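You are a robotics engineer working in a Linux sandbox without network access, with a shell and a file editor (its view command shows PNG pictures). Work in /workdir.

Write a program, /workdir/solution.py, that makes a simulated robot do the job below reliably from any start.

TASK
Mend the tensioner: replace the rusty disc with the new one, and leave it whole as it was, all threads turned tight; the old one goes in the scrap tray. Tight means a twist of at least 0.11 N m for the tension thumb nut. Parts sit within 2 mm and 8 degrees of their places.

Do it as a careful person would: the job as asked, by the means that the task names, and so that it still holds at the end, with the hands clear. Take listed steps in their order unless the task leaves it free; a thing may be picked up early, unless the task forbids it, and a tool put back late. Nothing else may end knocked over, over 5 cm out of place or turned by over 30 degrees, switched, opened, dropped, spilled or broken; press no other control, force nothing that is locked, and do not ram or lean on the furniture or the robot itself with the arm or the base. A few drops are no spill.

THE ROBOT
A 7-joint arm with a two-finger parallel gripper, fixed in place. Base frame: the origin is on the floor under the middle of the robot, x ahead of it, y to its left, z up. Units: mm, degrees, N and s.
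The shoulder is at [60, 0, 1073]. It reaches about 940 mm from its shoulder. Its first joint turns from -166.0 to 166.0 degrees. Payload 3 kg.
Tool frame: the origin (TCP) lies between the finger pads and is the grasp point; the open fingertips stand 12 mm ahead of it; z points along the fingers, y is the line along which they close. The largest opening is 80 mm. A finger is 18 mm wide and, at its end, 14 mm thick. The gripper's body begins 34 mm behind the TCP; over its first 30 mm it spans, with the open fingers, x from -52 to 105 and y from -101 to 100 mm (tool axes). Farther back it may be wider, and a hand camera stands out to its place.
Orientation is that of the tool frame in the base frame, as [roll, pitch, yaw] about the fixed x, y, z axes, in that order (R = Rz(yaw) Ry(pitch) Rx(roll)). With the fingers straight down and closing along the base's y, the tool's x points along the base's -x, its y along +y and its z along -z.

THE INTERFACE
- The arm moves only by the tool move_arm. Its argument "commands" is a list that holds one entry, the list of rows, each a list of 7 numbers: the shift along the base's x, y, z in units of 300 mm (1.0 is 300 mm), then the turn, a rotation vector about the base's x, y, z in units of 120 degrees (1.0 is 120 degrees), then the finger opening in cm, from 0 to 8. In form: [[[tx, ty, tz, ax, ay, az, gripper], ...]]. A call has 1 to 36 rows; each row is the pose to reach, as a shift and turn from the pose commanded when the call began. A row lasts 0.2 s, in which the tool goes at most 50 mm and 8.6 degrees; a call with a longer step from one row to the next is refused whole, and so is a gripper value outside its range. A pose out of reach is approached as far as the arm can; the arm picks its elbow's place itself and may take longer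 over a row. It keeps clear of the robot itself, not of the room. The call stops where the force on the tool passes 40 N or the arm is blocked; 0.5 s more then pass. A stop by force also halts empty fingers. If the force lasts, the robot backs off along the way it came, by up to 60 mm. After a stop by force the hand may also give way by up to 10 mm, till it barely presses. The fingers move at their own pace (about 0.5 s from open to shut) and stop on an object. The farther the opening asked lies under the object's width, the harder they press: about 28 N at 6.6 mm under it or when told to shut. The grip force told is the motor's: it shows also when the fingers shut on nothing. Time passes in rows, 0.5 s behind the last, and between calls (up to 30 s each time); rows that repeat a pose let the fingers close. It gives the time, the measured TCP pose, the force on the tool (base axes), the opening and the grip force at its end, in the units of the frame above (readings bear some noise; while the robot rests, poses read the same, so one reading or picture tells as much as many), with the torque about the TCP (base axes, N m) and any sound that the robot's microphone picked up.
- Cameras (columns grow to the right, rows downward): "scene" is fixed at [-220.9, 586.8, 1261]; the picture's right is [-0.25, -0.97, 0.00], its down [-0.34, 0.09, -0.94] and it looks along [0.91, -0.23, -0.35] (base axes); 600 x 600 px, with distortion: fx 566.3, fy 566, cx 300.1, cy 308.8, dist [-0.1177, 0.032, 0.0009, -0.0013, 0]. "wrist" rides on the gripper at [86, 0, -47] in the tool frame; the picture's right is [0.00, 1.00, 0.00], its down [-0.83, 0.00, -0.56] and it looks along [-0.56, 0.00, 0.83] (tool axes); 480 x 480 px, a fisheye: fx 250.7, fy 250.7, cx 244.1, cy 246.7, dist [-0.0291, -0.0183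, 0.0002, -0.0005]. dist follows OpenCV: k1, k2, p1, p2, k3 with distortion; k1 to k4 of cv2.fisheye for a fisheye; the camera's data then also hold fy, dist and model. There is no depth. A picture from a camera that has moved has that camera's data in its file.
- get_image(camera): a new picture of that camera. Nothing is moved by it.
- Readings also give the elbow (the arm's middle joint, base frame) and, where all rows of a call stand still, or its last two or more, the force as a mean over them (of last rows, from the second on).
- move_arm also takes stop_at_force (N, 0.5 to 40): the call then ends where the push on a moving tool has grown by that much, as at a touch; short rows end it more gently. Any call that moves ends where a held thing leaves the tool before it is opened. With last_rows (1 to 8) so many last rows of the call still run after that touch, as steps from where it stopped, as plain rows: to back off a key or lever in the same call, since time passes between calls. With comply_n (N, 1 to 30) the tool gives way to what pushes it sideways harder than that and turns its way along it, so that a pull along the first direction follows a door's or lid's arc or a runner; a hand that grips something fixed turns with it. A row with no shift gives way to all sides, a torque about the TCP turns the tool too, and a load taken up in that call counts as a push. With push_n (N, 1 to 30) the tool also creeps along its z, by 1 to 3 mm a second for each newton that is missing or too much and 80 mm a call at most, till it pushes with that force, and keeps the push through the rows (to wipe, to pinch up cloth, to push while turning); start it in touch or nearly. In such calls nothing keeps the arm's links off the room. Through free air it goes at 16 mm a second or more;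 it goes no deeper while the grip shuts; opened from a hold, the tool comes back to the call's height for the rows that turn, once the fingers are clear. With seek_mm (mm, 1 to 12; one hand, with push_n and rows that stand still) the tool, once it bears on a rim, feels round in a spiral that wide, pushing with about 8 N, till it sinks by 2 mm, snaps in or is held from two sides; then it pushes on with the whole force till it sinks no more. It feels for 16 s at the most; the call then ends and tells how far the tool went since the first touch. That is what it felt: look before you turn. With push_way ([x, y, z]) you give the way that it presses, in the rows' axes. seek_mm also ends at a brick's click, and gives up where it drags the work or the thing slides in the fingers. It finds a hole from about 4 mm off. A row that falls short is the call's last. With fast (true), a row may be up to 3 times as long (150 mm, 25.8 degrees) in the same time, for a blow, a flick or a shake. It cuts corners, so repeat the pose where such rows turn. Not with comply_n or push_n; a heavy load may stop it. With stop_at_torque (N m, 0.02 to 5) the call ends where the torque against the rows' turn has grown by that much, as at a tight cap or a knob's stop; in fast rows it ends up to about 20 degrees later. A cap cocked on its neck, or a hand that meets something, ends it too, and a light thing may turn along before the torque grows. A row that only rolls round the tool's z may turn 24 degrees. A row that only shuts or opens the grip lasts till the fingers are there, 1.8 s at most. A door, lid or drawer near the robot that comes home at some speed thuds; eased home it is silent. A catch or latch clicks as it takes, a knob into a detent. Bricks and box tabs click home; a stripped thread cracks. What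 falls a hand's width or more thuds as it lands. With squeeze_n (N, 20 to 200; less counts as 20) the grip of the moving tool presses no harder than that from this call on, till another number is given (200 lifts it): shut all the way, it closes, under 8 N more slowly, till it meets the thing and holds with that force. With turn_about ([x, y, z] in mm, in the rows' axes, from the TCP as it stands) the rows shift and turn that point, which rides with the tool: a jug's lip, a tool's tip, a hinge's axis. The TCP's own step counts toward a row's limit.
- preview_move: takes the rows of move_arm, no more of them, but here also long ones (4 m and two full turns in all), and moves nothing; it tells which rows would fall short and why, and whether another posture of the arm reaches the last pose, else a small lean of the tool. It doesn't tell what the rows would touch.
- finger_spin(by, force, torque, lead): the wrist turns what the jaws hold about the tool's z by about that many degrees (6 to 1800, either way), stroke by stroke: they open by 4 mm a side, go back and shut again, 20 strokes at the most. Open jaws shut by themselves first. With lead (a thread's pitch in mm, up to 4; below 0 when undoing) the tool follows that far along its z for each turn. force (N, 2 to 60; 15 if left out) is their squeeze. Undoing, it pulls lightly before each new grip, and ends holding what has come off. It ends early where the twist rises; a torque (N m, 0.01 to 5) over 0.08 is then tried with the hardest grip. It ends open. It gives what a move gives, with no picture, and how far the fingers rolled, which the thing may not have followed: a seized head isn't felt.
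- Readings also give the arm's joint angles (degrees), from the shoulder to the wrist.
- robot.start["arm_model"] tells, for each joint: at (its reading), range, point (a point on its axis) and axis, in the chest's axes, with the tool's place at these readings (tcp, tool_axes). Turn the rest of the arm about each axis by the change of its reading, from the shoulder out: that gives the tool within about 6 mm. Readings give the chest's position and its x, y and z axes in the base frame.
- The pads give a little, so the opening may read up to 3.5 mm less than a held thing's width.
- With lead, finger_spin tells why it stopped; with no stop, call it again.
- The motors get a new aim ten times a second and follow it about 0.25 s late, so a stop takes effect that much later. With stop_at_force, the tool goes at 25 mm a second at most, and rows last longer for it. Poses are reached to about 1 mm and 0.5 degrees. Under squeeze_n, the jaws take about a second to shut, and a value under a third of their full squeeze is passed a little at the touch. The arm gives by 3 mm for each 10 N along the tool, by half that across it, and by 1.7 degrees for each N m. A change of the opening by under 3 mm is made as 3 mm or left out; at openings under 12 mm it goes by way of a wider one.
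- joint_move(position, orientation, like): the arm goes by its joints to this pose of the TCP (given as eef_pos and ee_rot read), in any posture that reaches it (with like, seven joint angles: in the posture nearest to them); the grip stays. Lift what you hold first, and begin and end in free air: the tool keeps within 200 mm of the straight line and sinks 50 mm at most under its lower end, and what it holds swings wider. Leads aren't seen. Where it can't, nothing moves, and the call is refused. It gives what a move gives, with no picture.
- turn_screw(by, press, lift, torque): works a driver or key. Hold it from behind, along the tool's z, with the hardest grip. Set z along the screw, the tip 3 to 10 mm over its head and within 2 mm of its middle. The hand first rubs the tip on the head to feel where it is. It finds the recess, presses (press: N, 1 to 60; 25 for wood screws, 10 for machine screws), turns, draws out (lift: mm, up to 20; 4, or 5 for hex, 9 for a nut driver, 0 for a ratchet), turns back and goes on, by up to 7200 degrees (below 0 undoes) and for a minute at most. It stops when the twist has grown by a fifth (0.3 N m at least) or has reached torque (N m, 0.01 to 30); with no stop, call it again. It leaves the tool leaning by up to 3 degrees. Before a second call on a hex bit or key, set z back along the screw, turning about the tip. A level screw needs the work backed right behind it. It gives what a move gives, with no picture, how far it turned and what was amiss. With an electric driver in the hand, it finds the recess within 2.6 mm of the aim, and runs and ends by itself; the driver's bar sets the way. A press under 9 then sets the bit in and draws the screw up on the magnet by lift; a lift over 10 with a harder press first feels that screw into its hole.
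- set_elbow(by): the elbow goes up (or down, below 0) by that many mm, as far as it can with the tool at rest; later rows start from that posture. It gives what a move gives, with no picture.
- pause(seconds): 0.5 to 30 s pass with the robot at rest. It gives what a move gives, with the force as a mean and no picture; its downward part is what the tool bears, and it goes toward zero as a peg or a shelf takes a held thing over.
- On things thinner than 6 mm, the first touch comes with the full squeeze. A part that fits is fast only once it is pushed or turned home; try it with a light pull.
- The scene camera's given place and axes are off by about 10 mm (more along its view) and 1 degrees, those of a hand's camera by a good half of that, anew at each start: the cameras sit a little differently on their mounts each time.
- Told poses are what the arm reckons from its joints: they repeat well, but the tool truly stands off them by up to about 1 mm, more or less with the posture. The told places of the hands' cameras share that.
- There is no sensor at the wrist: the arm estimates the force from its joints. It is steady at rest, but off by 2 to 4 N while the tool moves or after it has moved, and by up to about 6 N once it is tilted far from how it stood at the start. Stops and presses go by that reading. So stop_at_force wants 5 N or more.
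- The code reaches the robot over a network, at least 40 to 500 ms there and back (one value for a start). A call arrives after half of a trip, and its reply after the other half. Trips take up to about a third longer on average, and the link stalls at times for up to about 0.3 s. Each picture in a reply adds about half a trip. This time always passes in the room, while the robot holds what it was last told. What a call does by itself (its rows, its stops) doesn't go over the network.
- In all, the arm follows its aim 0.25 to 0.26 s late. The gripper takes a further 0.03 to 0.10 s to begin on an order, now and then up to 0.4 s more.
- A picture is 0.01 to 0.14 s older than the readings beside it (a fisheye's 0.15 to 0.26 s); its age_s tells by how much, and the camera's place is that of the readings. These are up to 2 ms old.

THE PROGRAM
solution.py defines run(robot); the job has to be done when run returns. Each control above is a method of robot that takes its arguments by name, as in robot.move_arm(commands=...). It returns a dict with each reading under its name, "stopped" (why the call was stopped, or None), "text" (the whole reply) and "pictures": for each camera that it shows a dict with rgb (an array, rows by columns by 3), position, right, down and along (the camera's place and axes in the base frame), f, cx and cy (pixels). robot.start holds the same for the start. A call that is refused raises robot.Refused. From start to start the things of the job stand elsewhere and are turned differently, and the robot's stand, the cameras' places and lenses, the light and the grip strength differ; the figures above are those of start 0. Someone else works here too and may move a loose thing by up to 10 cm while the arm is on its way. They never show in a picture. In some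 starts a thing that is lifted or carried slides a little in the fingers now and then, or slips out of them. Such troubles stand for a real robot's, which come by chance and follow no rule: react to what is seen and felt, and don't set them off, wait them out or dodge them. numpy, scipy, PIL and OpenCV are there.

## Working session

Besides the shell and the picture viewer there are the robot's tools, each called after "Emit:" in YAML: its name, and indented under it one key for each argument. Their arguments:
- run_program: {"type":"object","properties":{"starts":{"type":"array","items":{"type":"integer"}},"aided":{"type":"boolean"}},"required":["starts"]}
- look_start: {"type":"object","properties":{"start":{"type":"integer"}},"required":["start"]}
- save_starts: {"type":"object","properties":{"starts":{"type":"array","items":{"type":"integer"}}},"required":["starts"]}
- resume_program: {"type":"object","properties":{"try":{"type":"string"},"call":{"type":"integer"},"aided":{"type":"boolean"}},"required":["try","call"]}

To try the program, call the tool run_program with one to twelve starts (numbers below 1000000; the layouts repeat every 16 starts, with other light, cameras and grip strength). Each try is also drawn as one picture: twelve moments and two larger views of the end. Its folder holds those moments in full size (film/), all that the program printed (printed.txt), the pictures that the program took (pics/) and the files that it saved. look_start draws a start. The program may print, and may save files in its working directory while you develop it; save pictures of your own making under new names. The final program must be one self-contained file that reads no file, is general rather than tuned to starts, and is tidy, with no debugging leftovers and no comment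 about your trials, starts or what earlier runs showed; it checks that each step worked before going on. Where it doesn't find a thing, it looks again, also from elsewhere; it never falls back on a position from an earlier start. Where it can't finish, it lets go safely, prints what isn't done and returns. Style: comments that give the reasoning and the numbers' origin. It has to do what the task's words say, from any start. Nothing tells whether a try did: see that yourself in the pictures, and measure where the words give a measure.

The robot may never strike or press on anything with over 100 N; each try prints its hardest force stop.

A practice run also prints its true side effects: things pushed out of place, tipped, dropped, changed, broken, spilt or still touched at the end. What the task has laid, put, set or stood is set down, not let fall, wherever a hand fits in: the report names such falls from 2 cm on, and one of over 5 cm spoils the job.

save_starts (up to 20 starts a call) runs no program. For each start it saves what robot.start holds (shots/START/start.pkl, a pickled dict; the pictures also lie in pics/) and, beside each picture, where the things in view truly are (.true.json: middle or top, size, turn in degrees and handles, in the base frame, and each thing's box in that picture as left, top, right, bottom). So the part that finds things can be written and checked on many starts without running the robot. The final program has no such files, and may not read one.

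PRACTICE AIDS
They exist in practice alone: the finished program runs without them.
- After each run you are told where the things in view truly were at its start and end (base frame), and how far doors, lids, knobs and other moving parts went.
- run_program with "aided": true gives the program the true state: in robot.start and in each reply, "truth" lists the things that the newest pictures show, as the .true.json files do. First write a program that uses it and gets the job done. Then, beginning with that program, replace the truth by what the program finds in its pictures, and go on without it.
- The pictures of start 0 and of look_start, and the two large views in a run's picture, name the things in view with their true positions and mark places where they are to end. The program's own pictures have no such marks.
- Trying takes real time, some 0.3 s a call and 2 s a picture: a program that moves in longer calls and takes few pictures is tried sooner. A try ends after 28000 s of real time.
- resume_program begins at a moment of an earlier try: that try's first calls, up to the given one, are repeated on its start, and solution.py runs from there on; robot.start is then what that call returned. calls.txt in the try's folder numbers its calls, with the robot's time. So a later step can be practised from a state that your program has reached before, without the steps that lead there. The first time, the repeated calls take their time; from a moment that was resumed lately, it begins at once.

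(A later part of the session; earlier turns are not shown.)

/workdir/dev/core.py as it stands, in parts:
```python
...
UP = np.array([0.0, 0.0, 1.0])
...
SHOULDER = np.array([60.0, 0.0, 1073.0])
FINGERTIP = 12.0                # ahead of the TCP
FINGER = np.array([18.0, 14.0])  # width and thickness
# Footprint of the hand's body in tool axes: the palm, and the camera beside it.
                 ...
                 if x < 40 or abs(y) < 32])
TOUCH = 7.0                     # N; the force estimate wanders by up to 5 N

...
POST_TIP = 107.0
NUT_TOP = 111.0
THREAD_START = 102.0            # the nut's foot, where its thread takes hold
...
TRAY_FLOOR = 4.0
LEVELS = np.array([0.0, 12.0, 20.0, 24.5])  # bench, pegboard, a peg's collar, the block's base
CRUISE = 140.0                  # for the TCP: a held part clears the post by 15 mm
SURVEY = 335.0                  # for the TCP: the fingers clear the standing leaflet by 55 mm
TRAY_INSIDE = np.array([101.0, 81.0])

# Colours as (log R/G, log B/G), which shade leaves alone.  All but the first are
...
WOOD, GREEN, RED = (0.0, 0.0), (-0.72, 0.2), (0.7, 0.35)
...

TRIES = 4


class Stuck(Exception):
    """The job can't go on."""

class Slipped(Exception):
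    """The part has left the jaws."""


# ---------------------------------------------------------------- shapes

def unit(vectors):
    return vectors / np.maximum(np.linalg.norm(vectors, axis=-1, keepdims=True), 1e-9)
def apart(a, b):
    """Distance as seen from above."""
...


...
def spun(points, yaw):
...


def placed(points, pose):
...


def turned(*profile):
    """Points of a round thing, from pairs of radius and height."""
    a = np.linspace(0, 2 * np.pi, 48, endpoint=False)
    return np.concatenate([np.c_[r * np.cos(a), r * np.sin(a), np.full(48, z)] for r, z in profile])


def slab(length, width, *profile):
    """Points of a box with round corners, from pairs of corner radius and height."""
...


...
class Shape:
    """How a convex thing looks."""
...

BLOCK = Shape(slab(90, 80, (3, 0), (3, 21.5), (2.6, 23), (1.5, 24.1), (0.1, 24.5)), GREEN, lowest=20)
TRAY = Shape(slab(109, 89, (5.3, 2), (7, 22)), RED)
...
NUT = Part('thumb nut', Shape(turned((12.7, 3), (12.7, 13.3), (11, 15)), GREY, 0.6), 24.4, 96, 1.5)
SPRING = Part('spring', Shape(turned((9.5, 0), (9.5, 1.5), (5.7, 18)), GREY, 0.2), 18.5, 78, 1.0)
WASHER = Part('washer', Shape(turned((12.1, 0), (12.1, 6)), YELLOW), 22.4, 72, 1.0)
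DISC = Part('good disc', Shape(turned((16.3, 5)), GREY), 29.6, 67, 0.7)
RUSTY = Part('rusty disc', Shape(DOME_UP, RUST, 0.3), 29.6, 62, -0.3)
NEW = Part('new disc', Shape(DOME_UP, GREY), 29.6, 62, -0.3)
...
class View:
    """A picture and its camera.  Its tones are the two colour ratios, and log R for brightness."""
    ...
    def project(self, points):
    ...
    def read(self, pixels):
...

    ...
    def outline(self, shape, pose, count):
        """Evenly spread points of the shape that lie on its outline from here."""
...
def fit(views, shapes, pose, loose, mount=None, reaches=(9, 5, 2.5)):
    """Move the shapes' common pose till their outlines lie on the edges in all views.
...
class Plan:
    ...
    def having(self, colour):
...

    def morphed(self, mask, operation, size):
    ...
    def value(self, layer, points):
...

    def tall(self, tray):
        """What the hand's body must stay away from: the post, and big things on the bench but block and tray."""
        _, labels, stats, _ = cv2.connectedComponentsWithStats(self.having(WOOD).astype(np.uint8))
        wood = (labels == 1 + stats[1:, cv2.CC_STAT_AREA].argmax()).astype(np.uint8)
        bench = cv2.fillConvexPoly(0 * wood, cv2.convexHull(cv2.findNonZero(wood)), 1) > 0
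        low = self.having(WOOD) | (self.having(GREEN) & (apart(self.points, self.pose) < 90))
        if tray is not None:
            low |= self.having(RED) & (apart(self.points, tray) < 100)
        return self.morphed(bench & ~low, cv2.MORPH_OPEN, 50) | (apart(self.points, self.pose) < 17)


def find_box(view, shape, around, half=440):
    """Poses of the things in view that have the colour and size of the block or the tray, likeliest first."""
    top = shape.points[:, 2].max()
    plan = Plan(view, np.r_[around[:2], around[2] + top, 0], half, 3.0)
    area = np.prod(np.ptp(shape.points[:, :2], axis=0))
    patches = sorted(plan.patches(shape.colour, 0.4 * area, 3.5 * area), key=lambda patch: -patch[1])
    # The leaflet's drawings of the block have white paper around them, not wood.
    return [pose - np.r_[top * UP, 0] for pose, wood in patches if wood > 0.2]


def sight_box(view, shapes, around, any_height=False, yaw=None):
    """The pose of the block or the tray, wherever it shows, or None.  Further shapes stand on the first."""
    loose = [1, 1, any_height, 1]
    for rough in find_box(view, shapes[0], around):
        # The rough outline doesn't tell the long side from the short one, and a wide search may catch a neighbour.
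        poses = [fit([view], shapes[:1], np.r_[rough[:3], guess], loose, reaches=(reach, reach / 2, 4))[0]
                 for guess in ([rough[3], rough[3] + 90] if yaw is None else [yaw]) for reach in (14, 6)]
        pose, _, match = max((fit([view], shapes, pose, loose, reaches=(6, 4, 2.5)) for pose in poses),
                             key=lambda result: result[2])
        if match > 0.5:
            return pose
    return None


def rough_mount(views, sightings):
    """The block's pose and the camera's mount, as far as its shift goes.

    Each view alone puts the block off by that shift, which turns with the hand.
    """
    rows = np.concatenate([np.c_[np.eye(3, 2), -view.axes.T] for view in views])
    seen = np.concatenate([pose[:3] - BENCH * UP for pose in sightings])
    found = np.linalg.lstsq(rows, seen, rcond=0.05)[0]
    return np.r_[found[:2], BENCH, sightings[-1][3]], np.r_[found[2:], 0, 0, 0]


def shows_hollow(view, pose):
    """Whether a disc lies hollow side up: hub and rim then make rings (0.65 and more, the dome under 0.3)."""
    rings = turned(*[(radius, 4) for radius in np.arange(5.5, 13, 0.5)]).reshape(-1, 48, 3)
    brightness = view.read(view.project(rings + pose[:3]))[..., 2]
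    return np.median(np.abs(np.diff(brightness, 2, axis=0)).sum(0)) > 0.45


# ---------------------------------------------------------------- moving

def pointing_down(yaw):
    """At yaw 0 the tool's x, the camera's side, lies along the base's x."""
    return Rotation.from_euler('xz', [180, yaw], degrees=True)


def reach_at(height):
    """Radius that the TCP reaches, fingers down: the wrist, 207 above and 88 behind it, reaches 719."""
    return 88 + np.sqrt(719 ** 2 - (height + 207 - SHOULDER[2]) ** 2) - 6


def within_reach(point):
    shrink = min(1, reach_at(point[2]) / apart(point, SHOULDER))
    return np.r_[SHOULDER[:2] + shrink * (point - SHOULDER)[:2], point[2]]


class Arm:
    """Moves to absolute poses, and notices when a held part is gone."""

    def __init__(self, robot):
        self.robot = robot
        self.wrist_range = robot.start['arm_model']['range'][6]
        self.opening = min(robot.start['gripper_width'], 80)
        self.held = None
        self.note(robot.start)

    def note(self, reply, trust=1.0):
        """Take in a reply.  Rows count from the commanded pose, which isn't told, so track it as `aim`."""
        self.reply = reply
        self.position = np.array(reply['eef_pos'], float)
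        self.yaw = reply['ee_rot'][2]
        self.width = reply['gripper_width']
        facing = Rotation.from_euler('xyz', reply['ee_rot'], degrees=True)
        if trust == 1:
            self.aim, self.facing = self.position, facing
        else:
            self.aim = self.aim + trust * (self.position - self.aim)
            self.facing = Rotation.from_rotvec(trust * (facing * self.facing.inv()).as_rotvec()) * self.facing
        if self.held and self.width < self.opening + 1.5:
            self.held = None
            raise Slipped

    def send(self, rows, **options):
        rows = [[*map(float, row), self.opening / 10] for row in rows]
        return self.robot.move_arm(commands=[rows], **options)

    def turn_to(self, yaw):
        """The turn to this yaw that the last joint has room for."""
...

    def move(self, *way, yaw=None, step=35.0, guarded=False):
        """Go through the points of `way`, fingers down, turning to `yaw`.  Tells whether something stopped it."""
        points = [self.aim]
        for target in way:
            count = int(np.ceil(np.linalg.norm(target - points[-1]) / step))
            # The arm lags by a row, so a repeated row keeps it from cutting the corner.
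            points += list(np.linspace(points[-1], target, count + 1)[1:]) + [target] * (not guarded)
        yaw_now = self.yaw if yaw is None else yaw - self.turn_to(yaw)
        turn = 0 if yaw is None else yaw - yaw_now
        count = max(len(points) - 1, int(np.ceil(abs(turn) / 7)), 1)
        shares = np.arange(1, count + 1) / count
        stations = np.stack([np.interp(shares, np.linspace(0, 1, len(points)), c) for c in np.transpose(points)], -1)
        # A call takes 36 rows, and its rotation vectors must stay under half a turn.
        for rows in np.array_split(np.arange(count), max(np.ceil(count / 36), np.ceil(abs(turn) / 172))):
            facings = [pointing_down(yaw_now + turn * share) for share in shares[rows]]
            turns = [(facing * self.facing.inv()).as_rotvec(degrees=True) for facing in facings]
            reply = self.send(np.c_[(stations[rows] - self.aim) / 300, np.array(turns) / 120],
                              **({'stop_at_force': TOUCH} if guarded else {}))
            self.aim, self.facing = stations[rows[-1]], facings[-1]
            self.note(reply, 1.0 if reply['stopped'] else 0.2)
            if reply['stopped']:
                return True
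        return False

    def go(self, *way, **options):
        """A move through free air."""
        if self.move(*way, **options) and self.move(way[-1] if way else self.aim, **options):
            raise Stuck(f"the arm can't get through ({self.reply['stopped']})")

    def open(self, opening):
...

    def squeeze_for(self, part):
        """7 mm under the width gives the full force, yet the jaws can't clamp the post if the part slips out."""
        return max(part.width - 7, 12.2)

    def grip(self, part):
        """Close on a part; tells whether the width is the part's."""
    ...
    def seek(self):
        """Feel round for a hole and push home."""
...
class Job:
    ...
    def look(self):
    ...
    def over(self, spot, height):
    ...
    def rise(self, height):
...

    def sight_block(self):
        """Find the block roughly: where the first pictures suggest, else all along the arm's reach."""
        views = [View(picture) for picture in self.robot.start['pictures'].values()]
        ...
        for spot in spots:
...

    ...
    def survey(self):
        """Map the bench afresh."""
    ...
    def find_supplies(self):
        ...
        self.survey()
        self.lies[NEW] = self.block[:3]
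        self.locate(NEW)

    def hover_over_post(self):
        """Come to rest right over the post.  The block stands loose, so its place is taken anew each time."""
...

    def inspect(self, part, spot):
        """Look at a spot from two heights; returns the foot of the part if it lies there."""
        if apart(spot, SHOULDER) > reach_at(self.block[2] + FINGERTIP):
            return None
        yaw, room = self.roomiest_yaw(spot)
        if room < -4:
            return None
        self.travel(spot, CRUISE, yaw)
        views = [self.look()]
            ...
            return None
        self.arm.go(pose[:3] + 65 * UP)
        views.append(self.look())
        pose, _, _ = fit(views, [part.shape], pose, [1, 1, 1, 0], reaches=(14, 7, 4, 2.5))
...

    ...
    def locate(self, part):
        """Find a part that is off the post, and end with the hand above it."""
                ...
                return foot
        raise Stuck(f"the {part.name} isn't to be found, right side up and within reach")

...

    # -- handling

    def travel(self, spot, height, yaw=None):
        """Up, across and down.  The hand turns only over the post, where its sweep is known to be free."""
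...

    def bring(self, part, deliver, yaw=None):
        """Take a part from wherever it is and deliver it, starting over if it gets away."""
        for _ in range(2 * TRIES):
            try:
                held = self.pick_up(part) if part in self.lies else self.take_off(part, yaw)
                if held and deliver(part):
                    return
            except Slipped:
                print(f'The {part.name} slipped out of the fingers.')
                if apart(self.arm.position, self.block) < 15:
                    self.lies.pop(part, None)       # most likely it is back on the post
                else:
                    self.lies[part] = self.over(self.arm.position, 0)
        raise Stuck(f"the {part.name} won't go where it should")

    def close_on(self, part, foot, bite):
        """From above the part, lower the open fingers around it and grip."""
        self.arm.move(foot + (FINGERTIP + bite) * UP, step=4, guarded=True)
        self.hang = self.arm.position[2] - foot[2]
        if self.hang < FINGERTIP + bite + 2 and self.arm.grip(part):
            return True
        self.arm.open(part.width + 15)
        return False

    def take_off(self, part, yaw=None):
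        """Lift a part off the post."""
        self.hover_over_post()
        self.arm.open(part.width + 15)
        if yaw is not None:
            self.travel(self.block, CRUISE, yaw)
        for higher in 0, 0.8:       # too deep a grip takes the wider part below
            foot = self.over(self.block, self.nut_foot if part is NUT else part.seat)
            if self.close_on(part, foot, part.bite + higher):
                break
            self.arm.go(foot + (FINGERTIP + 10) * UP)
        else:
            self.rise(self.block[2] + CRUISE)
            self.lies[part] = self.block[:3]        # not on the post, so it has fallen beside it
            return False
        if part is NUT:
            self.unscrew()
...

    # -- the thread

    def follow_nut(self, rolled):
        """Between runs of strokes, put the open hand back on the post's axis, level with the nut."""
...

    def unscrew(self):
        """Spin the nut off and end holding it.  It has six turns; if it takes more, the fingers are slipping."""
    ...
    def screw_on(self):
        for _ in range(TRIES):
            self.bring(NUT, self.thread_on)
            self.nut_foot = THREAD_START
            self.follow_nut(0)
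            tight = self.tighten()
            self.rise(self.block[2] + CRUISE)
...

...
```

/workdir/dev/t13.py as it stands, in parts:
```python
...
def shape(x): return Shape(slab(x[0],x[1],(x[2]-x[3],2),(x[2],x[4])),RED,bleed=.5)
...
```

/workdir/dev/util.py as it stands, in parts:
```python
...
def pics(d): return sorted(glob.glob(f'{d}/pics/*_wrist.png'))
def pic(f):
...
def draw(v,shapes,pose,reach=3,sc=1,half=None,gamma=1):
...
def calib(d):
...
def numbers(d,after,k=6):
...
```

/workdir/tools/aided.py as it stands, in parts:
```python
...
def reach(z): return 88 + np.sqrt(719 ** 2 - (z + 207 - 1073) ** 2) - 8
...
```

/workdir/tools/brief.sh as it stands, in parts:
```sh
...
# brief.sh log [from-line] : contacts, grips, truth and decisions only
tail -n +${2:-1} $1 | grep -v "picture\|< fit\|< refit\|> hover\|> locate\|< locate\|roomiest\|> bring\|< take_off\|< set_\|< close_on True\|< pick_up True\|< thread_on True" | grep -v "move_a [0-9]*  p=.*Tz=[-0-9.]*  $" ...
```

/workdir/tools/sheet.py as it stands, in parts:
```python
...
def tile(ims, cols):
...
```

```bash
cd /workdir; f() { sed -n "$2p" runs/017_start$1/log.txt | grep -v "picture\|roomiest\|> locate\|< locate" | sed -e "s/{'stop_at_force': 7.0}/G/; s/{'squeeze_n': 60}/J/; s/ move_a / /; s/ \[0. 0. 0. 0. 0. 0.\]//; s/ r=\[[^,]*,[^,]*,/ r=[/" | cut -c1-170; echo; }; f 28 72,112; f 17 183,203
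```

```text
  < fit ([576.8 576.6 820.1 135. ] [-0.7  4.1  3.1  0.1 -0.  -0.1] 0.80)
  < calibrate True
> survey
    #31 t=54.4 7  p=[576.3, 575.9, 1084.7] r=[ -134.9] w=38.9 F=[-0.5, 1.7, 0.6] Tz=-0.03  
      TEXT out of reach, approached as far as the arm can: row 4 (row 4: the arm is stretched; short by 6.0 mm and 0.0 degrees)
    #32 t=55.9 3  p=[533.3, 533.7, 1098.5] r=[ -134.9] w=38.9 F=[-0.8, 0.4, -0.2] Tz=-0.12  
  < fit ([577.4 576.4 820.1 135.1] 0.86)
  < refit [577.4 576.4 820.1 135.1]
  < fit ([639.4 428.7 820.1 145.5] 0.99)
  < fit ([639.4 428.8 820.1 145.5] 0.99)
  < fit ([637.1 442.  820.1 235.2] 0.61)
  < fit ([626.  425.9 820.1 235.5] 0.60)
  < fit ([639.4 428.6 820.1 145.4] 0.94)
  < fit ([639.4 428.6 820.1 145.3] 0.94)
  < fit ([637.1 442.1 820.1 235.2] 0.61)
  < fit ([625.9 425.9 820.1 235.4] 0.60)
  < refit [639.4 428.6 820.1 145.4]
    #35 t=60.7 9  p=[576.3, 576.4, 914.9] r=[ -134.9] w=38.9 F=[-0.7, 0.7, 1.4] Tz=0.14  
  < survey .
    #36 t=62.7 7  p=[576.3, 575.6, 1086.1] r=[ -134.9] w=38.9 F=[-0.2, 1.5, 0.5] Tz=-0.12  
      TEXT out of reach, approached as far as the arm can: row 6 (row 6: the arm is stretched; short by 33.0 mm and 0.0 degrees)
    #37 t=64.3 3  p=[534.2, 533.3, 1099.7] r=[ -134.9] w=38.9 F=[-1.4, 2.7, 0.4] Tz=-0.06  
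  < fit ([462.3 640.3 828.1  45.1] 0.76)
    #40 t=68.8 9  p=[576.2, 576.1, 915.3] r=[ -134.9] w=38.9 F=[-1.1, 0.2, -0.1] Tz=-0.12  
> inspect new disc [462.3 640.3 828.1]
    #41 t=70.3 4  p=[576.8, 576.1, 924.4] r=[ -134.9] w=38.9 F=[-0.5, 2.3, 0.4] Tz=-0.15  
    #42 t=71.6 3  p=[577.5, 576.4, 931.4] r=[ -119.6] w=38.9 F=[-1.1, 0.1, 0.8] Tz=-0.03  
    #43 t=73.3 5  p=[461.4, 639.8, 937.3] r=[ -119.8] w=38.9 F=[-1.0, 1.8, 1.4] Tz=-0.15  
      T disc [568. 576. 889.] yaw -53.0 tilt 0
      T washer [568. 576. 895.] yaw -53.0 tilt 0
      T spring [568. 576. 907.] yaw -53.0 tilt 0
      T nut [568. 576. 923.] yaw -56.0 tilt 0
      T rusty [568. 576. 884.] yaw -53.0 tilt 180
      T block [568. 576. 874.] yaw -53.0 tilt 0
  < fit ([465.1 639.4 828.1   0. ] 0.31)
  < fit ([461.9 634.3 841.7   0. ] 1.00)

  < take_off True
> set_aside spring
  < free_spot [539.7 477.3 820.6]
    #89 t=338.3 8  p=[539.1, 477.2, 910.8] r=[ -135.0] w=18.5 F=[1.0, -2.6, 0.1] Tz=0.0  
> set_down spring [539.7 477.3 820.6]
    #92 t=341.5 3  p=[539.5, 477.2, 861.3] r=[ -134.9] w=18.5 F=[1.5, -1.1, 1.3] Tz=0.15  
    #93 t=343.1 4 G p=[539.6, 477.3, 843.0] r=[ -134.9] w=18.5 F=[1.7, -1.3, 2.6] Tz=0.1  
    #94 t=345.7 7 G p=[539.7, 477.7, 834.0] r=[ -134.9] w=18.5 F=[0.3, -0.7, 1.8] Tz=0.17  stopped in row 7: the force on the tool changed by as much as was asked; the co
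    #95 t=347.1 3 J p=[539.7, 477.7, 834.0] r=[ -134.9] w=24.4 F=[0.3, -0.5, 1.3] Tz=0.17  
      T spring [539. 477. 829.] yaw -45.0 tilt 0
    #96 t=349.1 6  p=[539.8, 476.7, 884.1] r=[ -135.0] w=24.4 F=[0.0, -0.6, -0.4] Tz=-0.04  
      T nut [570. 438. 827.] yaw -46.0 tilt 0
  < set_down True
> inspect spring [539.7 477.3 820.6]
    #97 t=351.1 6  p=[539.6, 477.0, 960.1] r=[ -134.9] w=24.4 F=[1.5, -0.9, 0.4] Tz=0.04  
      T nut [511. 416. 827.] yaw -47.0 tilt 0
  < fit ([539.1 476.9 820.6   0. ] 0.99)
```

```bash
cd /workdir; cp dev/core.py dev/core_017.py; cat > dev/t17.py <<'E'
from util import *
order=[NUT,SPRING,WASHER,DISC,RUSTY]; ims=[]
for d in sorted(glob.glob('runs/017*'))+['runs/015_start10','runs/015_start14']:
    if d.endswith('24'): continue
    pose,mount,w=calib(d); ns=numbers(d,'> take_off',14)[:5]; out=[]
    for k,n in enumerate(ns):
        v=View(pic(pics(d)[n]),w,mount); b=fit([v],[BLOCK],pose,[1,1,0,1])[0]; row=[]
        for j in (k,k-1):
            if j<0: continue
            p=order[j]; q0=b+np.r_[p.seat*UP,0]; q,_,m=fit([v],[p.shape],q0,[1,1,0,0],reaches=(4,2.5)); row+=[f'{m:.2f}/{apart(q,q0):.1f}']
        out.append(order[k].name[:6]+' '+' '.join(row))
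        if d[-2:] in('16','31'): ims.append(draw(v,[order[k].shape],b+np.r_[order[k].seat*UP,0],3,3,150))
    print(d[9:].ljust(8),' | '.join(out))
cv2.imwrite('view/a.png',tile(ims,5))
E
export OMP_NUM_THREADS=1 OPENBLAS_NUM_THREADS=1; python3 dev/t17.py
```

```text
start16  thumb  0.94/0.4 | spring 0.69/1.1 0.12/2.0 | washer 0.38/0.3 0.14/3.2 | good d 0.72/0.6 0.00/0.0 | rusty  0.56/1.4 0.00/0.0
start17  thumb  0.90/0.4 | spring 0.74/1.7 0.12/2.2 | washer 0.57/1.2 0.08/4.5 | good d 0.83/0.6 0.00/0.0 | rusty  0.64/1.5 0.03/3.2
start18  thumb  0.93/0.3 | spring 0.78/1.0 0.15/3.0 | washer 0.43/0.3 0.06/4.3 | good d 0.82/0.6 0.00/0.0 | rusty  0.82/0.8 0.12/3.2
start19  thumb  0.86/0.3 | spring 0.67/1.2 0.12/1.9 | washer 0.57/0.9 0.08/3.3 | good d 0.86/0.3 0.01/2.0 | rusty  0.82/0.6 0.11/1.8
start22  thumb  0.88/0.2 | spring 0.82/0.5 0.15/1.6 | washer 0.47/1.2 0.10/2.9 | good d 0.86/0.6 0.00/0.0 | rusty  0.82/0.2 0.18/3.1
start25  thumb  0.97/0.3 | spring 0.69/1.5 0.14/3.8 | washer 0.43/0.7 0.15/3.8 | good d 0.83/0.4 0.03/1.6 | rusty  0.65/0.7 0.10/2.3
start27  thumb  0.86/0.3 | spring 0.78/1.0 0.15/1.3 | washer 0.57/1.0 0.11/3.9 | good d 0.86/0.5 0.00/0.0 | rusty  0.90/0.2 0.14/2.3
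start28  thumb  0.92/0.1 | spring 0.65/0.8 0.14/1.0 | washer 0.40/0.9 0.08/4.3 | good d 0.86/0.4 0.00/0.0 | rusty  0.62/0.8 0.08/1.8
start31  thumb  0.93/0.3 | spring 0.68/1.2 0.11/1.8 | washer 0.61/1.4 0.12/5.8 | good d 0.86/0.5 0.00/0.0 | rusty  0.72/0.6 0.12/2.7
start5   thumb  0.94/0.0 | spring 0.83/1.1 0.14/2.1 | washer 0.51/1.7 0.06/2.6 | good d 0.72/0.6 0.00/0.0 | rusty  0.76/0.5 0.11/2.3
start7   thumb  0.90/0.5 | spring 0.69/0.8 0.14/3.8 | washer 0.58/0.5 0.07/5.9 | good d 0.76/0.5 0.04/3.7 | rusty  0.67/0.8 0.08/0.4
start10  thumb  1.00/0.4 | spring 0.75/1.1 0.12/1.3 | washer 0.54/1.0 0.15/4.4 | good d 0.89/0.3 0.00/0.0 | rusty  0.78/0.5 0.15/2.9
start14  thumb  0.94/0.5 | spring 0.76/0.8 0.14/2.0 | washer 0.43/0.4 0.10/4.2 | good d 0.86/0.3 0.00/0.0 | rusty  0.64/0.8 0.08/2.2
```

View /workdir/view/a.png

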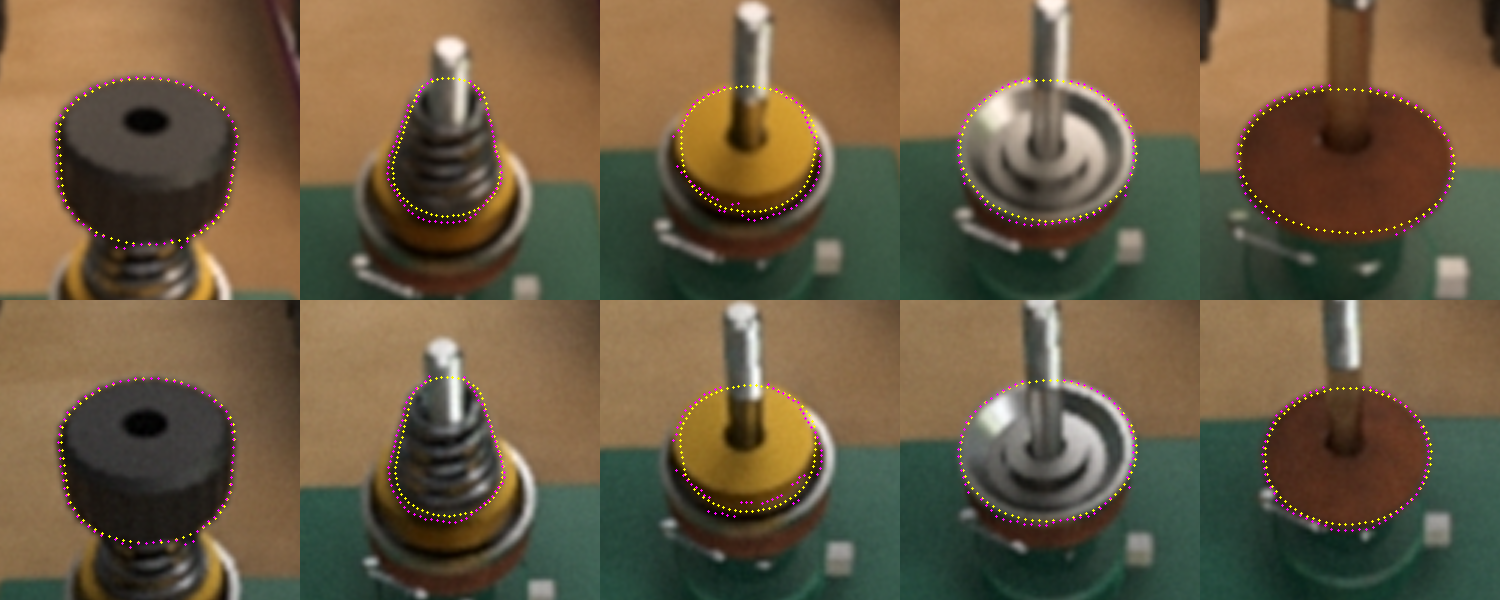

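```bash
cd /workdir; python3 - <<'E'
s=open('dev/core.py').read()
def sub(old,new,count=1):
    global s
    assert s.count(old)>=1,old
    if count==1: assert s.count(old)==1,old
    s=s.replace(old,new)
def between(a,b,new):
    global s
    i=s.index(a); j=s.index(b,i); s=s[:i]+new+s[j:]

between("FINGER = np.array","TOUCH = 7.0",'''PALM = 34.0                     # behind the TCP
# The hand's underside in tool axes, as flats of (x from, x to, half width, distance behind the TCP):
# palm, upper body, the box on its back, the camera, its strut, the wrist.
HAND = [(-20, 20, 101, PALM), (-32, 32, 101, 70), (-52, -31, 18, 35),
        (68, 106, 15, 30), (20, 68, 6, 60), (-52, 62, 70, 107)]
''')
sub("TRAY_INSIDE = np.array([101.0, 81.0])\n","BLOCK_SIZE, TRAY_INSIDE = np.array([90.0, 80.0]), np.array([101.0, 81.0])\n")
sub("BLOCK = Shape(slab(90, 80, (3, 0)","BLOCK = Shape(slab(*BLOCK_SIZE, (3, 0)")
sub('''def turned(*profile):''','''def outside(points, pose, size):
    """How far points lie outside a rectangle; below zero inside it."""
    return (np.abs(spun(points[..., :3] - pose[:3], -pose[3])[..., :2]) - size / 2).max(-1)


def turned(*profile):''')

between("    def tall(self, tray):","def find_box(",'''    def bench(self):
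        """All behind the bench's front edge, which is the wood's longest border towards the robot."""
        wood = self.morphed(self.seen & (np.linalg.norm(self.tones, axis=-1) < 0.1), cv2.MORPH_OPEN, 20)
        _, labels, stats, _ = cv2.connectedComponentsWithStats(wood.astype(np.uint8))
        wood = self.points[labels == 1 + stats[1:, cv2.CC_STAT_AREA].argmax()][:, :2].astype(np.float32)
        corners = cv2.approxPolyDP(cv2.convexHull(wood), 5, True)[:, 0]
        outward = (np.roll(corners, -1, 0) - corners)[:, ::-1] * [1, -1]
        front = np.argmax(outward @ (SHOULDER - self.pose[:3])[:2])
        return (self.points[..., :2] - corners[front]) @ outward[front] < 0

    def tall(self, tray):
        """What the hand must stay away from: big things on the bench but block and tray."""
        low = self.having(WOOD) | (self.having(GREEN) & (apart(self.points, self.pose) < 90))
        low |= self.having(RED) & (apart(self.points, tray) < 100)
        return self.morphed(self.seen & self.bench() & ~low, cv2.MORPH_OPEN, 50)


''')

between("def reach_at(height):","class Arm:",'''def reach_at(height):
    """Radius that the TCP reaches, fingers down: the wrist, 207 above and 88 behind it, reaches 719."""
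    return 88 + np.sqrt(719 ** 2 - (height + 207 - SHOULDER[2]) ** 2) - 4


def within_reach(point):
    shrink = min(1, reach_at(point[2]) / apart(point, SHOULDER))
    return np.r_[SHOULDER[:2] + shrink * (point - SHOULDER)[:2], point[2]]


def hand_points(opening):
    """Points at most 10 mm apart on the hand's underside, in tool axes."""
    flats = [(x0, x1, -half, half, -behind) for x0, x1, half, behind in HAND]
    for side in 1, -1:          # a finger is 18 wide and 14 thick at its tip, and thicker farther up
        flats += [(-9, 9, side * opening / 2, side * (opening / 2 + thick), z) for thick, z in ((14, 12), (24, -12))]
    return np.array([(x, y, z) for x0, x1, y0, y1, z in flats
                     for x in np.linspace(x0, x1, int(abs(x1 - x0) / 10) + 2)
                     for y in np.linspace(y0, y1, int(abs(y1 - y0) / 10) + 2)])


''')

between("    def note(self, reply, trust=1.0):","    def send(",'''    def note(self, reply, arrived=False):
        """Take in a reply.  Rows count from the commanded pose, which isn't told, so track it as `aim`."""
        self.reply = reply
        self.position = np.array(reply['eef_pos'], float)
        self.yaw = reply['ee_rot'][2]
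        self.width = reply['gripper_width']
        facing = Rotation.from_euler('xyz', reply['ee_rot'], degrees=True)
        if arrived:             # poses are reached to 1 mm only, so readings just keep the aim from drifting
            self.aim = self.aim + 0.2 * (self.position - self.aim)
            self.facing = Rotation.from_rotvec(0.2 * (facing * self.facing.inv()).as_rotvec()) * self.facing
        else:                   # a call that ends early leaves the aim where the tool is
            self.aim, self.facing = self.position, facing
        if self.held and self.width < self.opening + 1.5:
            self.held = None
            raise Slipped

''')

between("    def move(self, *way","    def squeeze_for(",'''    def move(self, *way, yaw=None, step=None, guarded=False):
        """Go through the points of `way`, fingers down, turning to `yaw`.  Tells whether it got to the end."""
        step = step or (20 if self.held else 35)        # mm a row; a part that slips at speed would tumble away
        points = [self.aim]
        for target in way:
            count = int(np.ceil(np.linalg.norm(target - points[-1]) / step))
            # The arm lags by a row, so a repeated row keeps it from cutting the corner.
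            points += list(np.linspace(points[-1], target, count + 1)[1:]) + [target] * (not guarded)
        points = [self.aim] + [within_reach(point) for point in points[1:]]
        yaw_now = self.yaw if yaw is None else yaw - self.turn_to(yaw)
        turn = 0 if yaw is None else yaw - yaw_now
        count = max(len(points) - 1, int(np.ceil(abs(turn) / 7)), 1)
        shares = np.arange(1, count + 1) / count
        stations = np.stack([np.interp(shares, np.linspace(0, 1, len(points)), c) for c in np.transpose(points)], -1)
        # A call takes 36 rows, and its rotation vectors must stay under half a turn.
        for rows in np.array_split(np.arange(count), max(np.ceil(count / 36), np.ceil(abs(turn) / 172))):
            facings = [pointing_down(yaw_now + turn * share) for share in shares[rows]]
            turns = [(facing * self.facing.inv()).as_rotvec(degrees=True) for facing in facings]
            reply = self.send(np.c_[(stations[rows] - self.aim) / 300, np.array(turns) / 120],
                              **({'stop_at_force': TOUCH} if guarded else {}))
            self.aim, self.facing = stations[rows[-1]], facings[-1]
            arrived = not reply['stopped'] and 'out of reach' not in reply['text']
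            self.note(reply, arrived)
            if not arrived:
                return False
        return True

    def go(self, *way, **options):
        """A move through free air.  It isn't taken up again after a stop, as the way may be barred."""
        if not self.move(*way, **options):
            raise Blocked

    def feel_down(self, target, step, expected=-np.inf):
        """Go down till something is touched.  The force is noisy, so a touch above `expected` must repeat itself."""
        last = np.inf
        while not self.move(target, step=step, guarded=True) and expected < self.position[2] < last - 1:
            last, step = self.position[2], min(step, 2)

    def open(self, opening):
        self.held, self.opening = None, min(opening, 80)
        # Any squeeze_n makes the jaws close gently; this one is above their full force.
        reply = self.send(np.zeros((3, 6)), squeeze_n=60)
        self.note(reply, not reply['stopped'])

''')
sub('''class Slipped(Exception):
    """The part has left the jaws."""
''','''class Slipped(Exception):
    """The part has left the jaws."""


class Blocked(Exception):
    """The arm has met something on its way, or the end of its reach."""
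''')
open('dev/core.py','w').write(s)
E
grep -n "within_reach\|\.move(\|stopped" dev/core.py; grep -h "TEXT" runs/01[4-7]*/log.txt | sed 's/[0-9.]\+/N/g' | cut -c1-110 | sort | uniq -c | sort -rn | head
```

```text
370:def within_reach(point):
430:        points = [self.aim] + [within_reach(point) for point in points[1:]]
443:            arrived = not reply['stopped'] and 'out of reach' not in reply['text']
451:        if not self.move(*way, **options):
457:        while not self.move(target, step=step, guarded=True) and expected < self.position[2] < last - 1:
464:        self.note(reply, not reply['stopped'])
536:        self.arm.go(within_reach(np.r_[spot[:2], height] + spun(np.array([60.0, 0, 0]), yaw)), yaw=yaw)
589:        self.arm.move(self.over(self.block, NUT_TOP + FINGERTIP - 12), step=1.5, guarded=True)
613:                self.arm.go(within_reach(self.over(block, SURVEY)), self.over(block, CRUISE))
681:                    self.arm.go(within_reach(self.over(self.block, SURVEY)), self.over(self.block, CRUISE))
773:        self.arm.move(foot + (FINGERTIP + bite) * UP, step=4, guarded=True)
818:        self.arm.move(rest + 9 * UP, step=5, guarded=True)
819:        if not self.arm.reply['stopped']:
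820:            self.arm.move(rest - 4 * UP, step=2, guarded=True)
869:            self.arm.move(home - 1.5 * UP, step=1.7, guarded=True)
906:        self.arm.move(yaw=self.arm.yaw - 4)
915:            stopped = self.arm.reply['stopped']
917:            if stopped and any(self.twist_borne() > 0.16 for _ in range(3)):
945:        self.arm.move(np.r_[self.arm.aim[:2], max(self.arm.aim[2], BENCH + 220)])
    110       TEXT stops so far: N, the hardest at N N
     12   TEXT N stopped: it has come off its thread and is still held
     11       TEXT out of reach, approached as far as the arm can: row N (row N: the arm is stretched; short by N mm a
      7   TEXT N stopped: the twist at the wrist rose to the torque asked for
      4   TEXT N stopped: the jaws are shut, and hold nothing
      1       TEXT the tool went since the first touch: [N, -N, -N]
      1       TEXT the tool went since the first touch: [-N, N, -N]
      1       TEXT heard: thud
```

```bash
cd /workdir; cat > dev/ed.py <<'E'
class Ed:
    def __init__(s,f='/workdir/dev/core.py'): s.f=f; s.s=open(f).read()
    def sub(s,old,new):
        assert s.s.count(old)==1,(s.s.count(old),old); s.s=s.s.replace(old,new)
    def between(s,a,b,new):
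        assert s.s.count(a)==1,(s.s.count(a),a)
        i=s.s.index(a); j=s.s.index(b,i); s.s=s.s[:i]+new+s.s[j:]
    def save(s): open(s.f,'w').write(s.s)
E
python3 - <<'E'
import sys; sys.path.insert(0,'dev')
from ed import Ed
e=Ed()
e.sub('''            arrived = not reply['stopped'] and 'out of reach' not in reply['text']
            self.note(reply, arrived)
            if not arrived:
                return False
''','''            if not self.note(reply, tracked=True):
                return False
''')
e.between("    def note(self, reply, arrived=False):","    def send(",'''    def note(self, reply, tracked=False):
        """Take in a reply; tells whether the tool is at its `aim`, the commanded pose that rows count from."""
        self.reply = reply
        self.position = np.array(reply['eef_pos'], float)
        self.yaw = reply['ee_rot'][2]
        self.width = reply['gripper_width']
        facing = Rotation.from_euler('xyz', reply['ee_rot'], degrees=True)
        arrived = tracked and not reply['stopped']
        if arrived:
            shift, turn = self.position - self.aim, facing * self.facing.inv()
            arrived = np.linalg.norm(shift) < 3.5 and np.degrees(turn.magnitude()) < 2.5
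        if arrived:             # the aim isn't told; readings, good to 1 mm, just keep it from drifting
            self.aim, self.facing = self.aim + 0.2 * shift, turn ** 0.2 * self.facing
        else:                   # a call that ends early leaves the aim where the tool is
            self.aim, self.facing = self.position, facing
        if self.held and self.width < self.opening + 1.5:
            self.held = None
            raise Slipped
        return arrived

''')
e.sub('''        reply = self.send(np.zeros((3, 6)), squeeze_n=60)
        self.note(reply, not reply['stopped'])
''','''        self.note(self.send(np.zeros((3, 6)), squeeze_n=60), tracked=True)
''')
e.sub('''        """A move through free air.  It isn't taken up again after a stop, as the way may be barred."""
        if not self.move(*way, **options):
            raise Blocked
''','''        """A move through free air."""
        if not self.move(*way, **options):
            raise Blocked("the arm can't get through")
''')
e.sub('''class Blocked(Exception):''','''class Blocked(Stuck):''')
e.sub("self.arm.go(within_reach(np.r_[spot[:2], height] + spun(np.array([60.0, 0, 0]), yaw)), yaw=yaw)","self.arm.go(np.r_[spot[:2], height] + spun(np.array([60.0, 0, 0]), yaw), yaw=yaw)")
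e.sub("self.arm.move(self.over(self.block, NUT_TOP + FINGERTIP - 12), step=1.5, guarded=True)","self.arm.feel_down(self.over(self.block, NUT_TOP + FINGERTIP - 14), 1.5)")
e.sub("self.arm.go(within_reach(self.over(block, SURVEY)), self.over(block, CRUISE))","self.come_down()")
e.sub("self.arm.go(within_reach(self.over(self.block, SURVEY)), self.over(self.block, CRUISE))","self.come_down()")
e.sub('''    def sight_block(self):''','''    def come_down(self):
        """From above everything to cruising height, over the post, where there is room for the hand."""
        self.arm.go(self.over(self.block, SURVEY), self.over(self.block, CRUISE))

    def sight_block(self):''')

e.sub('''        self.lies[NEW] = self.block[:3]
        self.locate(NEW)
''','''        self.lies[NEW] = self.block[:3]
        if self.locate(NEW) is None:
            raise Stuck('no new disc in sight')
''')
e.between("    def inspect(self, part, spot):","        self.travel(spot, CRUISE, yaw)",'''    def inspect(self, part, spot):
        """Look at a spot from two heights; returns the foot of the part if it lies there."""
        yaw = self.roomiest_yaw(part, spot)
        if apart(spot, SHOULDER) > reach_at(spot[2] + FINGERTIP) or self.room(part, spot + CRUISE * UP, yaw) < -2:
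            return None
''')
e.sub('''        self.arm.go(pose[:3] + 65 * UP)
''','''        # With the palm above the nut, the hand needs no more room than it had.
        self.arm.go(self.over(pose, NUT_TOP - PALM + 5 + 0 * pose[2]))
''') if False else None
e.between('''        raise Stuck(f"the {part.name} isn't to be found''',"    # -- handling",'''        return None

    # -- planning

    def room(self, part, feet, yaw, play=PLAY):
        """The least gap between the hand and other things, with the open fingers around a part on these feet."""
        points = feet[..., None, :3] + FINGERTIP * UP + pointing_down(yaw).apply(hand_points(part.width + play))
        from_post = apart(points, self.block)
        # Each obstacle is a column: the distance from its side, and its top.
        columns = [(self.plan.value(self.to_tall, points) / 2, np.inf),     # halved, as the map is rough
                   (from_post - 17, SPRING.seat), (from_post - 10, NUT_TOP),
                   (outside(points, self.block, BLOCK_SIZE), LEVELS[-1]),
                   (np.abs(outside(points, self.tray, TRAY_INSIDE + 4)) - 2, TRAY.points[:, 2].max())]
        columns += [(apart(points, foot) - other.width / 2 - 2, foot[2] - self.block[2] + 18)
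                    for other, foot in self.lies.items() if other is not part]
        return np.min([np.maximum(side, points[..., 2] - self.block[2] - top).min(-1) for side, top in columns], 0)

    def in_tray(self, points, margin=0.0):
        return outside(points, self.tray, TRAY_INSIDE) < -margin

    def yaws(self):
        return self.yaw + np.arange(-90, 166, 15.0)

    def ease(self, part, feet, yaw, play=PLAY):
        """How good a yaw is: 12 mm of room are plenty, and turning far from the working yaw costs accuracy."""
        return np.minimum(self.room(part, feet, yaw, play), 12) - 0.012 * abs(yaw - self.yaw)

    def roomiest_yaw(self, part, foot):
        return max(self.yaws(), key=lambda yaw: self.ease(part, foot, yaw))

    def free_spot(self, part):
        """Bare bench near the tensioner, with room for the open fingers (37 mm) and the hand above them."""
        spots = self.plan.points[::5, ::5].reshape(-1, 3)
        gap = self.plan.value(self.to_clutter, spots)
        for other in self.lies.values():
            gap = np.minimum(gap, apart(spots, other) - 10)
        spare_reach = reach_at(self.block[2]) - apart(spots, SHOULDER)
        # Someone may push the part 10 cm, and it should still be in reach then, and clear of tall things.
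        score = (10 * np.minimum(gap, 45) + np.minimum(spare_reach, 100) - apart(spots, self.block)
                 + np.minimum(self.plan.value(self.to_tall, spots), 150))
        for best in np.argsort(-score):
            if gap[best] > 30 and spare_reach[best] > 10 and self.room(part, spots[best], self.yaw) > 8:
                return spots[best]
        raise Stuck('no free place on the bench')

    def tray_spot(self):
        """Spot and yaw with the fingers, opened a little, clear of the tray's walls, and the hand of its neighbours."""
        shifts = np.array([(x, y, TRAY_FLOOR) for x in range(-30, 31, 3) for y in range(-21, 22, 3)], float)
        spots = placed(shifts, self.tray)
        spots = spots[apart(spots, SHOULDER) < reach_at(self.block[2] + FINGERTIP)]
        if not len(spots):
            raise Stuck('the scrap tray is out of reach')
        scores = [self.ease(RUSTY, spots, yaw, 7) - 0.06 * apart(spots, self.tray) for yaw in self.yaws()]
        best_yaw, best = np.unravel_index(np.argmax(scores), np.shape(scores))
        return spots[best], self.yaws()[best_yaw]

''')
e.sub("TRIES = 4\n","PLAY = 12.0                     # how much wider than a part the jaws open to go around it\nTRIES = 4\n")

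e.between("    def bring(self, part, deliver","    # -- the thread",'''    def bring(self, part, deliver, yaw=None):
        """Take a part from wherever it is and deliver it, starting over if it gets away."""
        for _ in range(2 * TRIES):
            try:
                held = self.arm.held or (self.pick_up(part) if part in self.lies else self.take_off(part, yaw))
                if held and deliver(part):
                    return
            except Slipped:
                print(f'The {part.name} slipped out of the fingers.')
                if apart(self.arm.position, self.block) < 15:
                    self.lies.pop(part, None)       # most likely it is back on the post
                else:
                    self.lies[part] = self.over(self.arm.position, 0)
            except Blocked:
                self.survey()
        raise Stuck(f"the {part.name} can't be found right side up, or won't go where it should")

    def close_on(self, part, lowest, highest):
        """Lower the open fingers around the part, till they touch or the TCP is at `lowest`, and grip."""
        self.arm.feel_down(lowest, 3, expected=highest)
        if self.arm.position[2] < highest:
            if self.arm.position[2] > lowest[2] + 1.5:
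                self.arm.go(self.arm.position + 0.4 * UP)       # so that the fingertips don't drag
            if self.arm.grip(part):
                return True
        self.arm.open(part.width + PLAY)
        return False

    def grip_on_post(self, part):
        """With the open hand on the post's axis, grip the stack's top part; tells whether it is this one."""
        foot = self.over(self.block, self.nut_foot if part is NUT else part.seat)
        for higher in 0, 0.8:       # too deep a grip takes the wider part below
            lowest = foot + (FINGERTIP + part.bite + higher) * UP
            if self.close_on(part, lowest, lowest[2] + 2):
                self.hang = self.arm.position[2] - foot[2]
                return True
            self.arm.go(lowest + 10 * UP)
        return False

    def take_off(self, part, yaw=None):
        """Lift a part off the post."""
        self.hover_over_post()
        self.arm.open(part.width + PLAY + 3)
        if yaw is not None:
            self.travel(self.block, CRUISE, yaw)
        if not self.grip_on_post(part):
            self.lies[part] = self.block[:3]        # not on the post, so it has fallen beside it
            return False
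        if part is NUT:
            self.unscrew()
        self.arm.go(self.over(self.arm.aim, CRUISE), step=10)
        return True

    def pick_up(self, part):
        """Pick a part up from the bench, the tray or its peg."""
        self.rise(self.block[2] + 65)
        self.arm.open(part.width + PLAY)
        foot = self.locate(part)
        if foot is None:
            del self.lies[part]                     # it may have fallen onto the post
            return False
        yaw = self.roomiest_yaw(part, foot)
        if self.ease(part, foot, yaw) > self.ease(part, foot, self.yaw + self.arm.turn_from(self.yaw)) + 3:
            self.travel(foot, CRUISE, yaw)
        # The deeper the grip, the safer: down to the ground, or on a peg's collar 5 mm below the part.
        self.arm.feel_down(foot + (FINGERTIP + 20) * UP, 5)
        if not self.close_on(part, foot + (FINGERTIP - 5) * UP, foot[2] + FINGERTIP + 3):
            return False
        self.hang = self.arm.position[2] - foot[2]
        del self.lies[part]
        self.arm.go(self.arm.aim + 20 * UP, step=5)     # slowly, till it is off any peg
        return True

    def set_down(self, part, spot):
        """From above a spot, lower the part till it bears and let go; tells whether it got there."""
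        rest = spot + max(self.hang, FINGERTIP) * UP
        # A part that has slid in the fingers bears a few mm early; any earlier, something is in the way.
        highest = rest[2] + 9
        self.arm.go(rest + 28 * UP)
        self.arm.feel_down(rest + 9 * UP, 4)
        if self.arm.position[2] < highest + 2:
            self.arm.feel_down(rest - 5 * UP, 2, expected=rest[2] + 2)
        if self.arm.position[2] > highest:
            self.rise(self.block[2] + CRUISE)
            return False
        self.arm.open(self.arm.width + 6)
        self.lies[part] = spot
        self.arm.go(self.arm.aim + 50 * UP, step=12)
        return True

    def set_aside(self, part):
        for _ in range(TRIES):
            spot = self.free_spot(part)
            self.travel(spot, 90)
            view = self.look()
            ground = view.read(view.project(turned((8, 0), (16, 0), (24, 0)) + spot))[:, :2]
            if np.mean(np.linalg.norm(ground, axis=1) < 0.2) > 0.9 and self.set_down(part, spot):
                return self.locate(part) is not None
            self.survey()
        raise Stuck(f'no place to set the {part.name} down')

    def scrap(self):
        self.hover_over_post()
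        self.survey()
        self.bring(RUSTY, self.lay_in_tray, self.tray_spot()[1])

    def lay_in_tray(self, part):
        for _ in range(TRIES):
            spot, yaw = self.tray_spot()
            self.travel(spot, CRUISE, yaw)
            # From this close the fingers hide half of the tray's outline.
            tray, _, match = fit([self.look()], [TRAY], self.tray, [1, 1, 0, 1])
            laid = match > 0.3 and apart(tray, self.tray) < 5 and self.set_down(part, spot)
            self.travel(self.block, CRUISE)
            self.survey()
            if laid:
                foot = self.locate(part)
                return foot is not None and self.in_tray(foot, part.width / 2 - 3)
        raise Stuck(f"the {part.name} can't be laid in the tray")

    def thread_on(self, part):
        """Lower a part over the post to its seat, or the nut to the start of the thread, and let go."""
        seat = THREAD_START if part is NUT else part.seat
        # A part that has slid in the fingers bears early, but one that rests on the post's tip earlier still.
        slack = 2.5 if part is NUT else 7.0
        yaw = self.arm.yaw          # as it was picked up, so that it goes on turned as it was
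        for _ in range(2):
            self.hover_over_post()
            self.travel(self.block, CRUISE, yaw)
            # The palm stays off the post's tip, so a disc in a deep grip slides the last few mm by itself.
            home = self.over(self.block, max(seat + self.hang - 1.5, POST_TIP - PALM + 1.5))
            self.arm.go(self.over(self.block, POST_TIP + self.hang + 8))
            self.arm.move(home, step=1.7, guarded=True)
            if self.arm.position[2] > home[2] + slack + 1.5:
                self.arm.seek()
            if self.arm.position[2] < home[2] + slack + 2.5:
                return self.leave_on_post(part)
            self.arm.go(self.over(self.arm.aim, CRUISE), step=10)
        self.set_aside(part)        # it sits askew in the fingers: grip it anew
        return False

    def leave_on_post(self, part):
        """Let go, and feel whether the part sits where it belongs."""
        self.arm.open(part.width + PLAY + 3)
        if part is NUT:
            self.nut_foot = THREAD_START
        self.arm.go(self.over(self.block, self.arm.position[2] - self.block[2] + 5))
        if not self.grip_on_post(part):
            self.lies[part] = self.block[:3]
            return False
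        self.arm.open(part.width + PLAY + 3)
        if part is not NUT:
            self.arm.go(self.over(self.arm.aim, CRUISE), step=12)
        return True

''')
e.sub('''            self.bring(NUT, self.thread_on)
            self.nut_foot = THREAD_START
            self.follow_nut(0)
''','''            self.bring(NUT, self.thread_on)
''')
e.sub('''        if self.ease(part, foot, yaw) > self.ease(part, foot, self.yaw + self.arm.turn_from(self.yaw)) + 3:
''','''        if self.room(part, foot, yaw) > self.room(part, foot, self.arm.yaw) + 3 < 11:
''') if False else None
e.sub('''        if self.ease(part, foot, yaw) > self.ease(part, foot, self.yaw + self.arm.turn_from(self.yaw)) + 3:
''','''        if self.room(part, foot, self.arm.yaw) < min(self.room(part, foot, yaw) - 2, 6):
''')
e.save()
E
sed -n '/def inspect/,/# -- planning/p' dev/core.py; grep -n "self.points = placed" dev/core.py
```

```text
    def inspect(self, part, spot):
        """Look at a spot from two heights; returns the foot of the part if it lies there."""
        yaw = self.roomiest_yaw(part, spot)
        if apart(spot, SHOULDER) > reach_at(spot[2] + FINGERTIP) or self.room(part, spot + CRUISE * UP, yaw) < -2:
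            return None
        self.travel(spot, CRUISE, yaw)
        views = [self.look()]
        pose, _, _ = fit(views, [part.shape], np.r_[spot[:3], 0], [1, 1, 0, 0], reaches=(12, 6))
        pose, _, match = fit(views, [part.shape], pose, [1, 1, 1, 0], reaches=(6, 3))
        if match < 0.5 or not -12 < pose[2] - self.block[2] < 35:
            return None
        self.arm.go(pose[:3] + 65 * UP)
        views.append(self.look())
        pose, _, _ = fit(views, [part.shape], pose, [1, 1, 1, 0], reaches=(14, 7, 4, 2.5))
        # Two views give the height to 1 mm, enough to tell what the part rests on.
        levels = self.block[2] + (np.array([TRAY_FLOOR]) if self.in_tray(pose) else LEVELS)
        level = levels[np.abs(levels - pose[2]).argmin()]
        if abs(level - pose[2]) < 4:
            pose[2] = level
        pose, _, match = fit(views[1:], [part.shape], pose, [1, 1, 0, 0], reaches=(6, 2.5))
        if match < 0.65:
            return None
        if part in (DISC, NEW) and shows_hollow(views[1], pose) != (part is DISC):
            return None
        return pose[:3]

    def suspects(self, part):
        """Where the part may be: its last place, then like patches in views from high up, nearest first."""
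        last = self.lies[part]
        if apart(last, self.block) > 25:
            yield last
        for along, left in (0, 0), (0, 150), (0, -150), (130, 0), (0, 300):
            view = self.look_down_on(last + self.ahead(along, left), self.yaw)
            plan = Plan(view, self.block + np.r_[8 * UP, 0], cell=1.5)
            # In the plan, the post and what it carries lie stretched out away from the camera.
            post = [self.over(self.block, height) - view.eye for height in range(10, int(NUT_TOP), 10)]
            taken = [view.eye + ray * (plan.pose[2] - view.eye[2]) / ray[2] for ray in post]
            taken += [spot for other, spot in self.lies.items() if other is not part]
            spots = [pose for pose, _ in plan.patches(part.shape.colour, 100, 1600)
                     if min(apart(pose, other) for other in taken) > 20]
            for spot in sorted(spots, key=lambda spot: apart(spot, last)):
                spot, _, match = fit([view], [part.shape], spot, [1, 1, 0, 0], reaches=(5, 3, 2))
                if match > 0.6:
                    self.come_down()
                    yield spot[:3]
                    self.travel(self.block, CRUISE)

    def locate(self, part):
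        """Find a part that is off the post, and end with the hand above it."""
        for spot in self.suspects(part):
            foot = self.inspect(part, spot)
            if foot is not None:
                self.lies[part] = foot
                return foot
        return None

    # -- planning
259:        self.points = placed(np.dstack([x, y, 0 * x]), self.pose)
```

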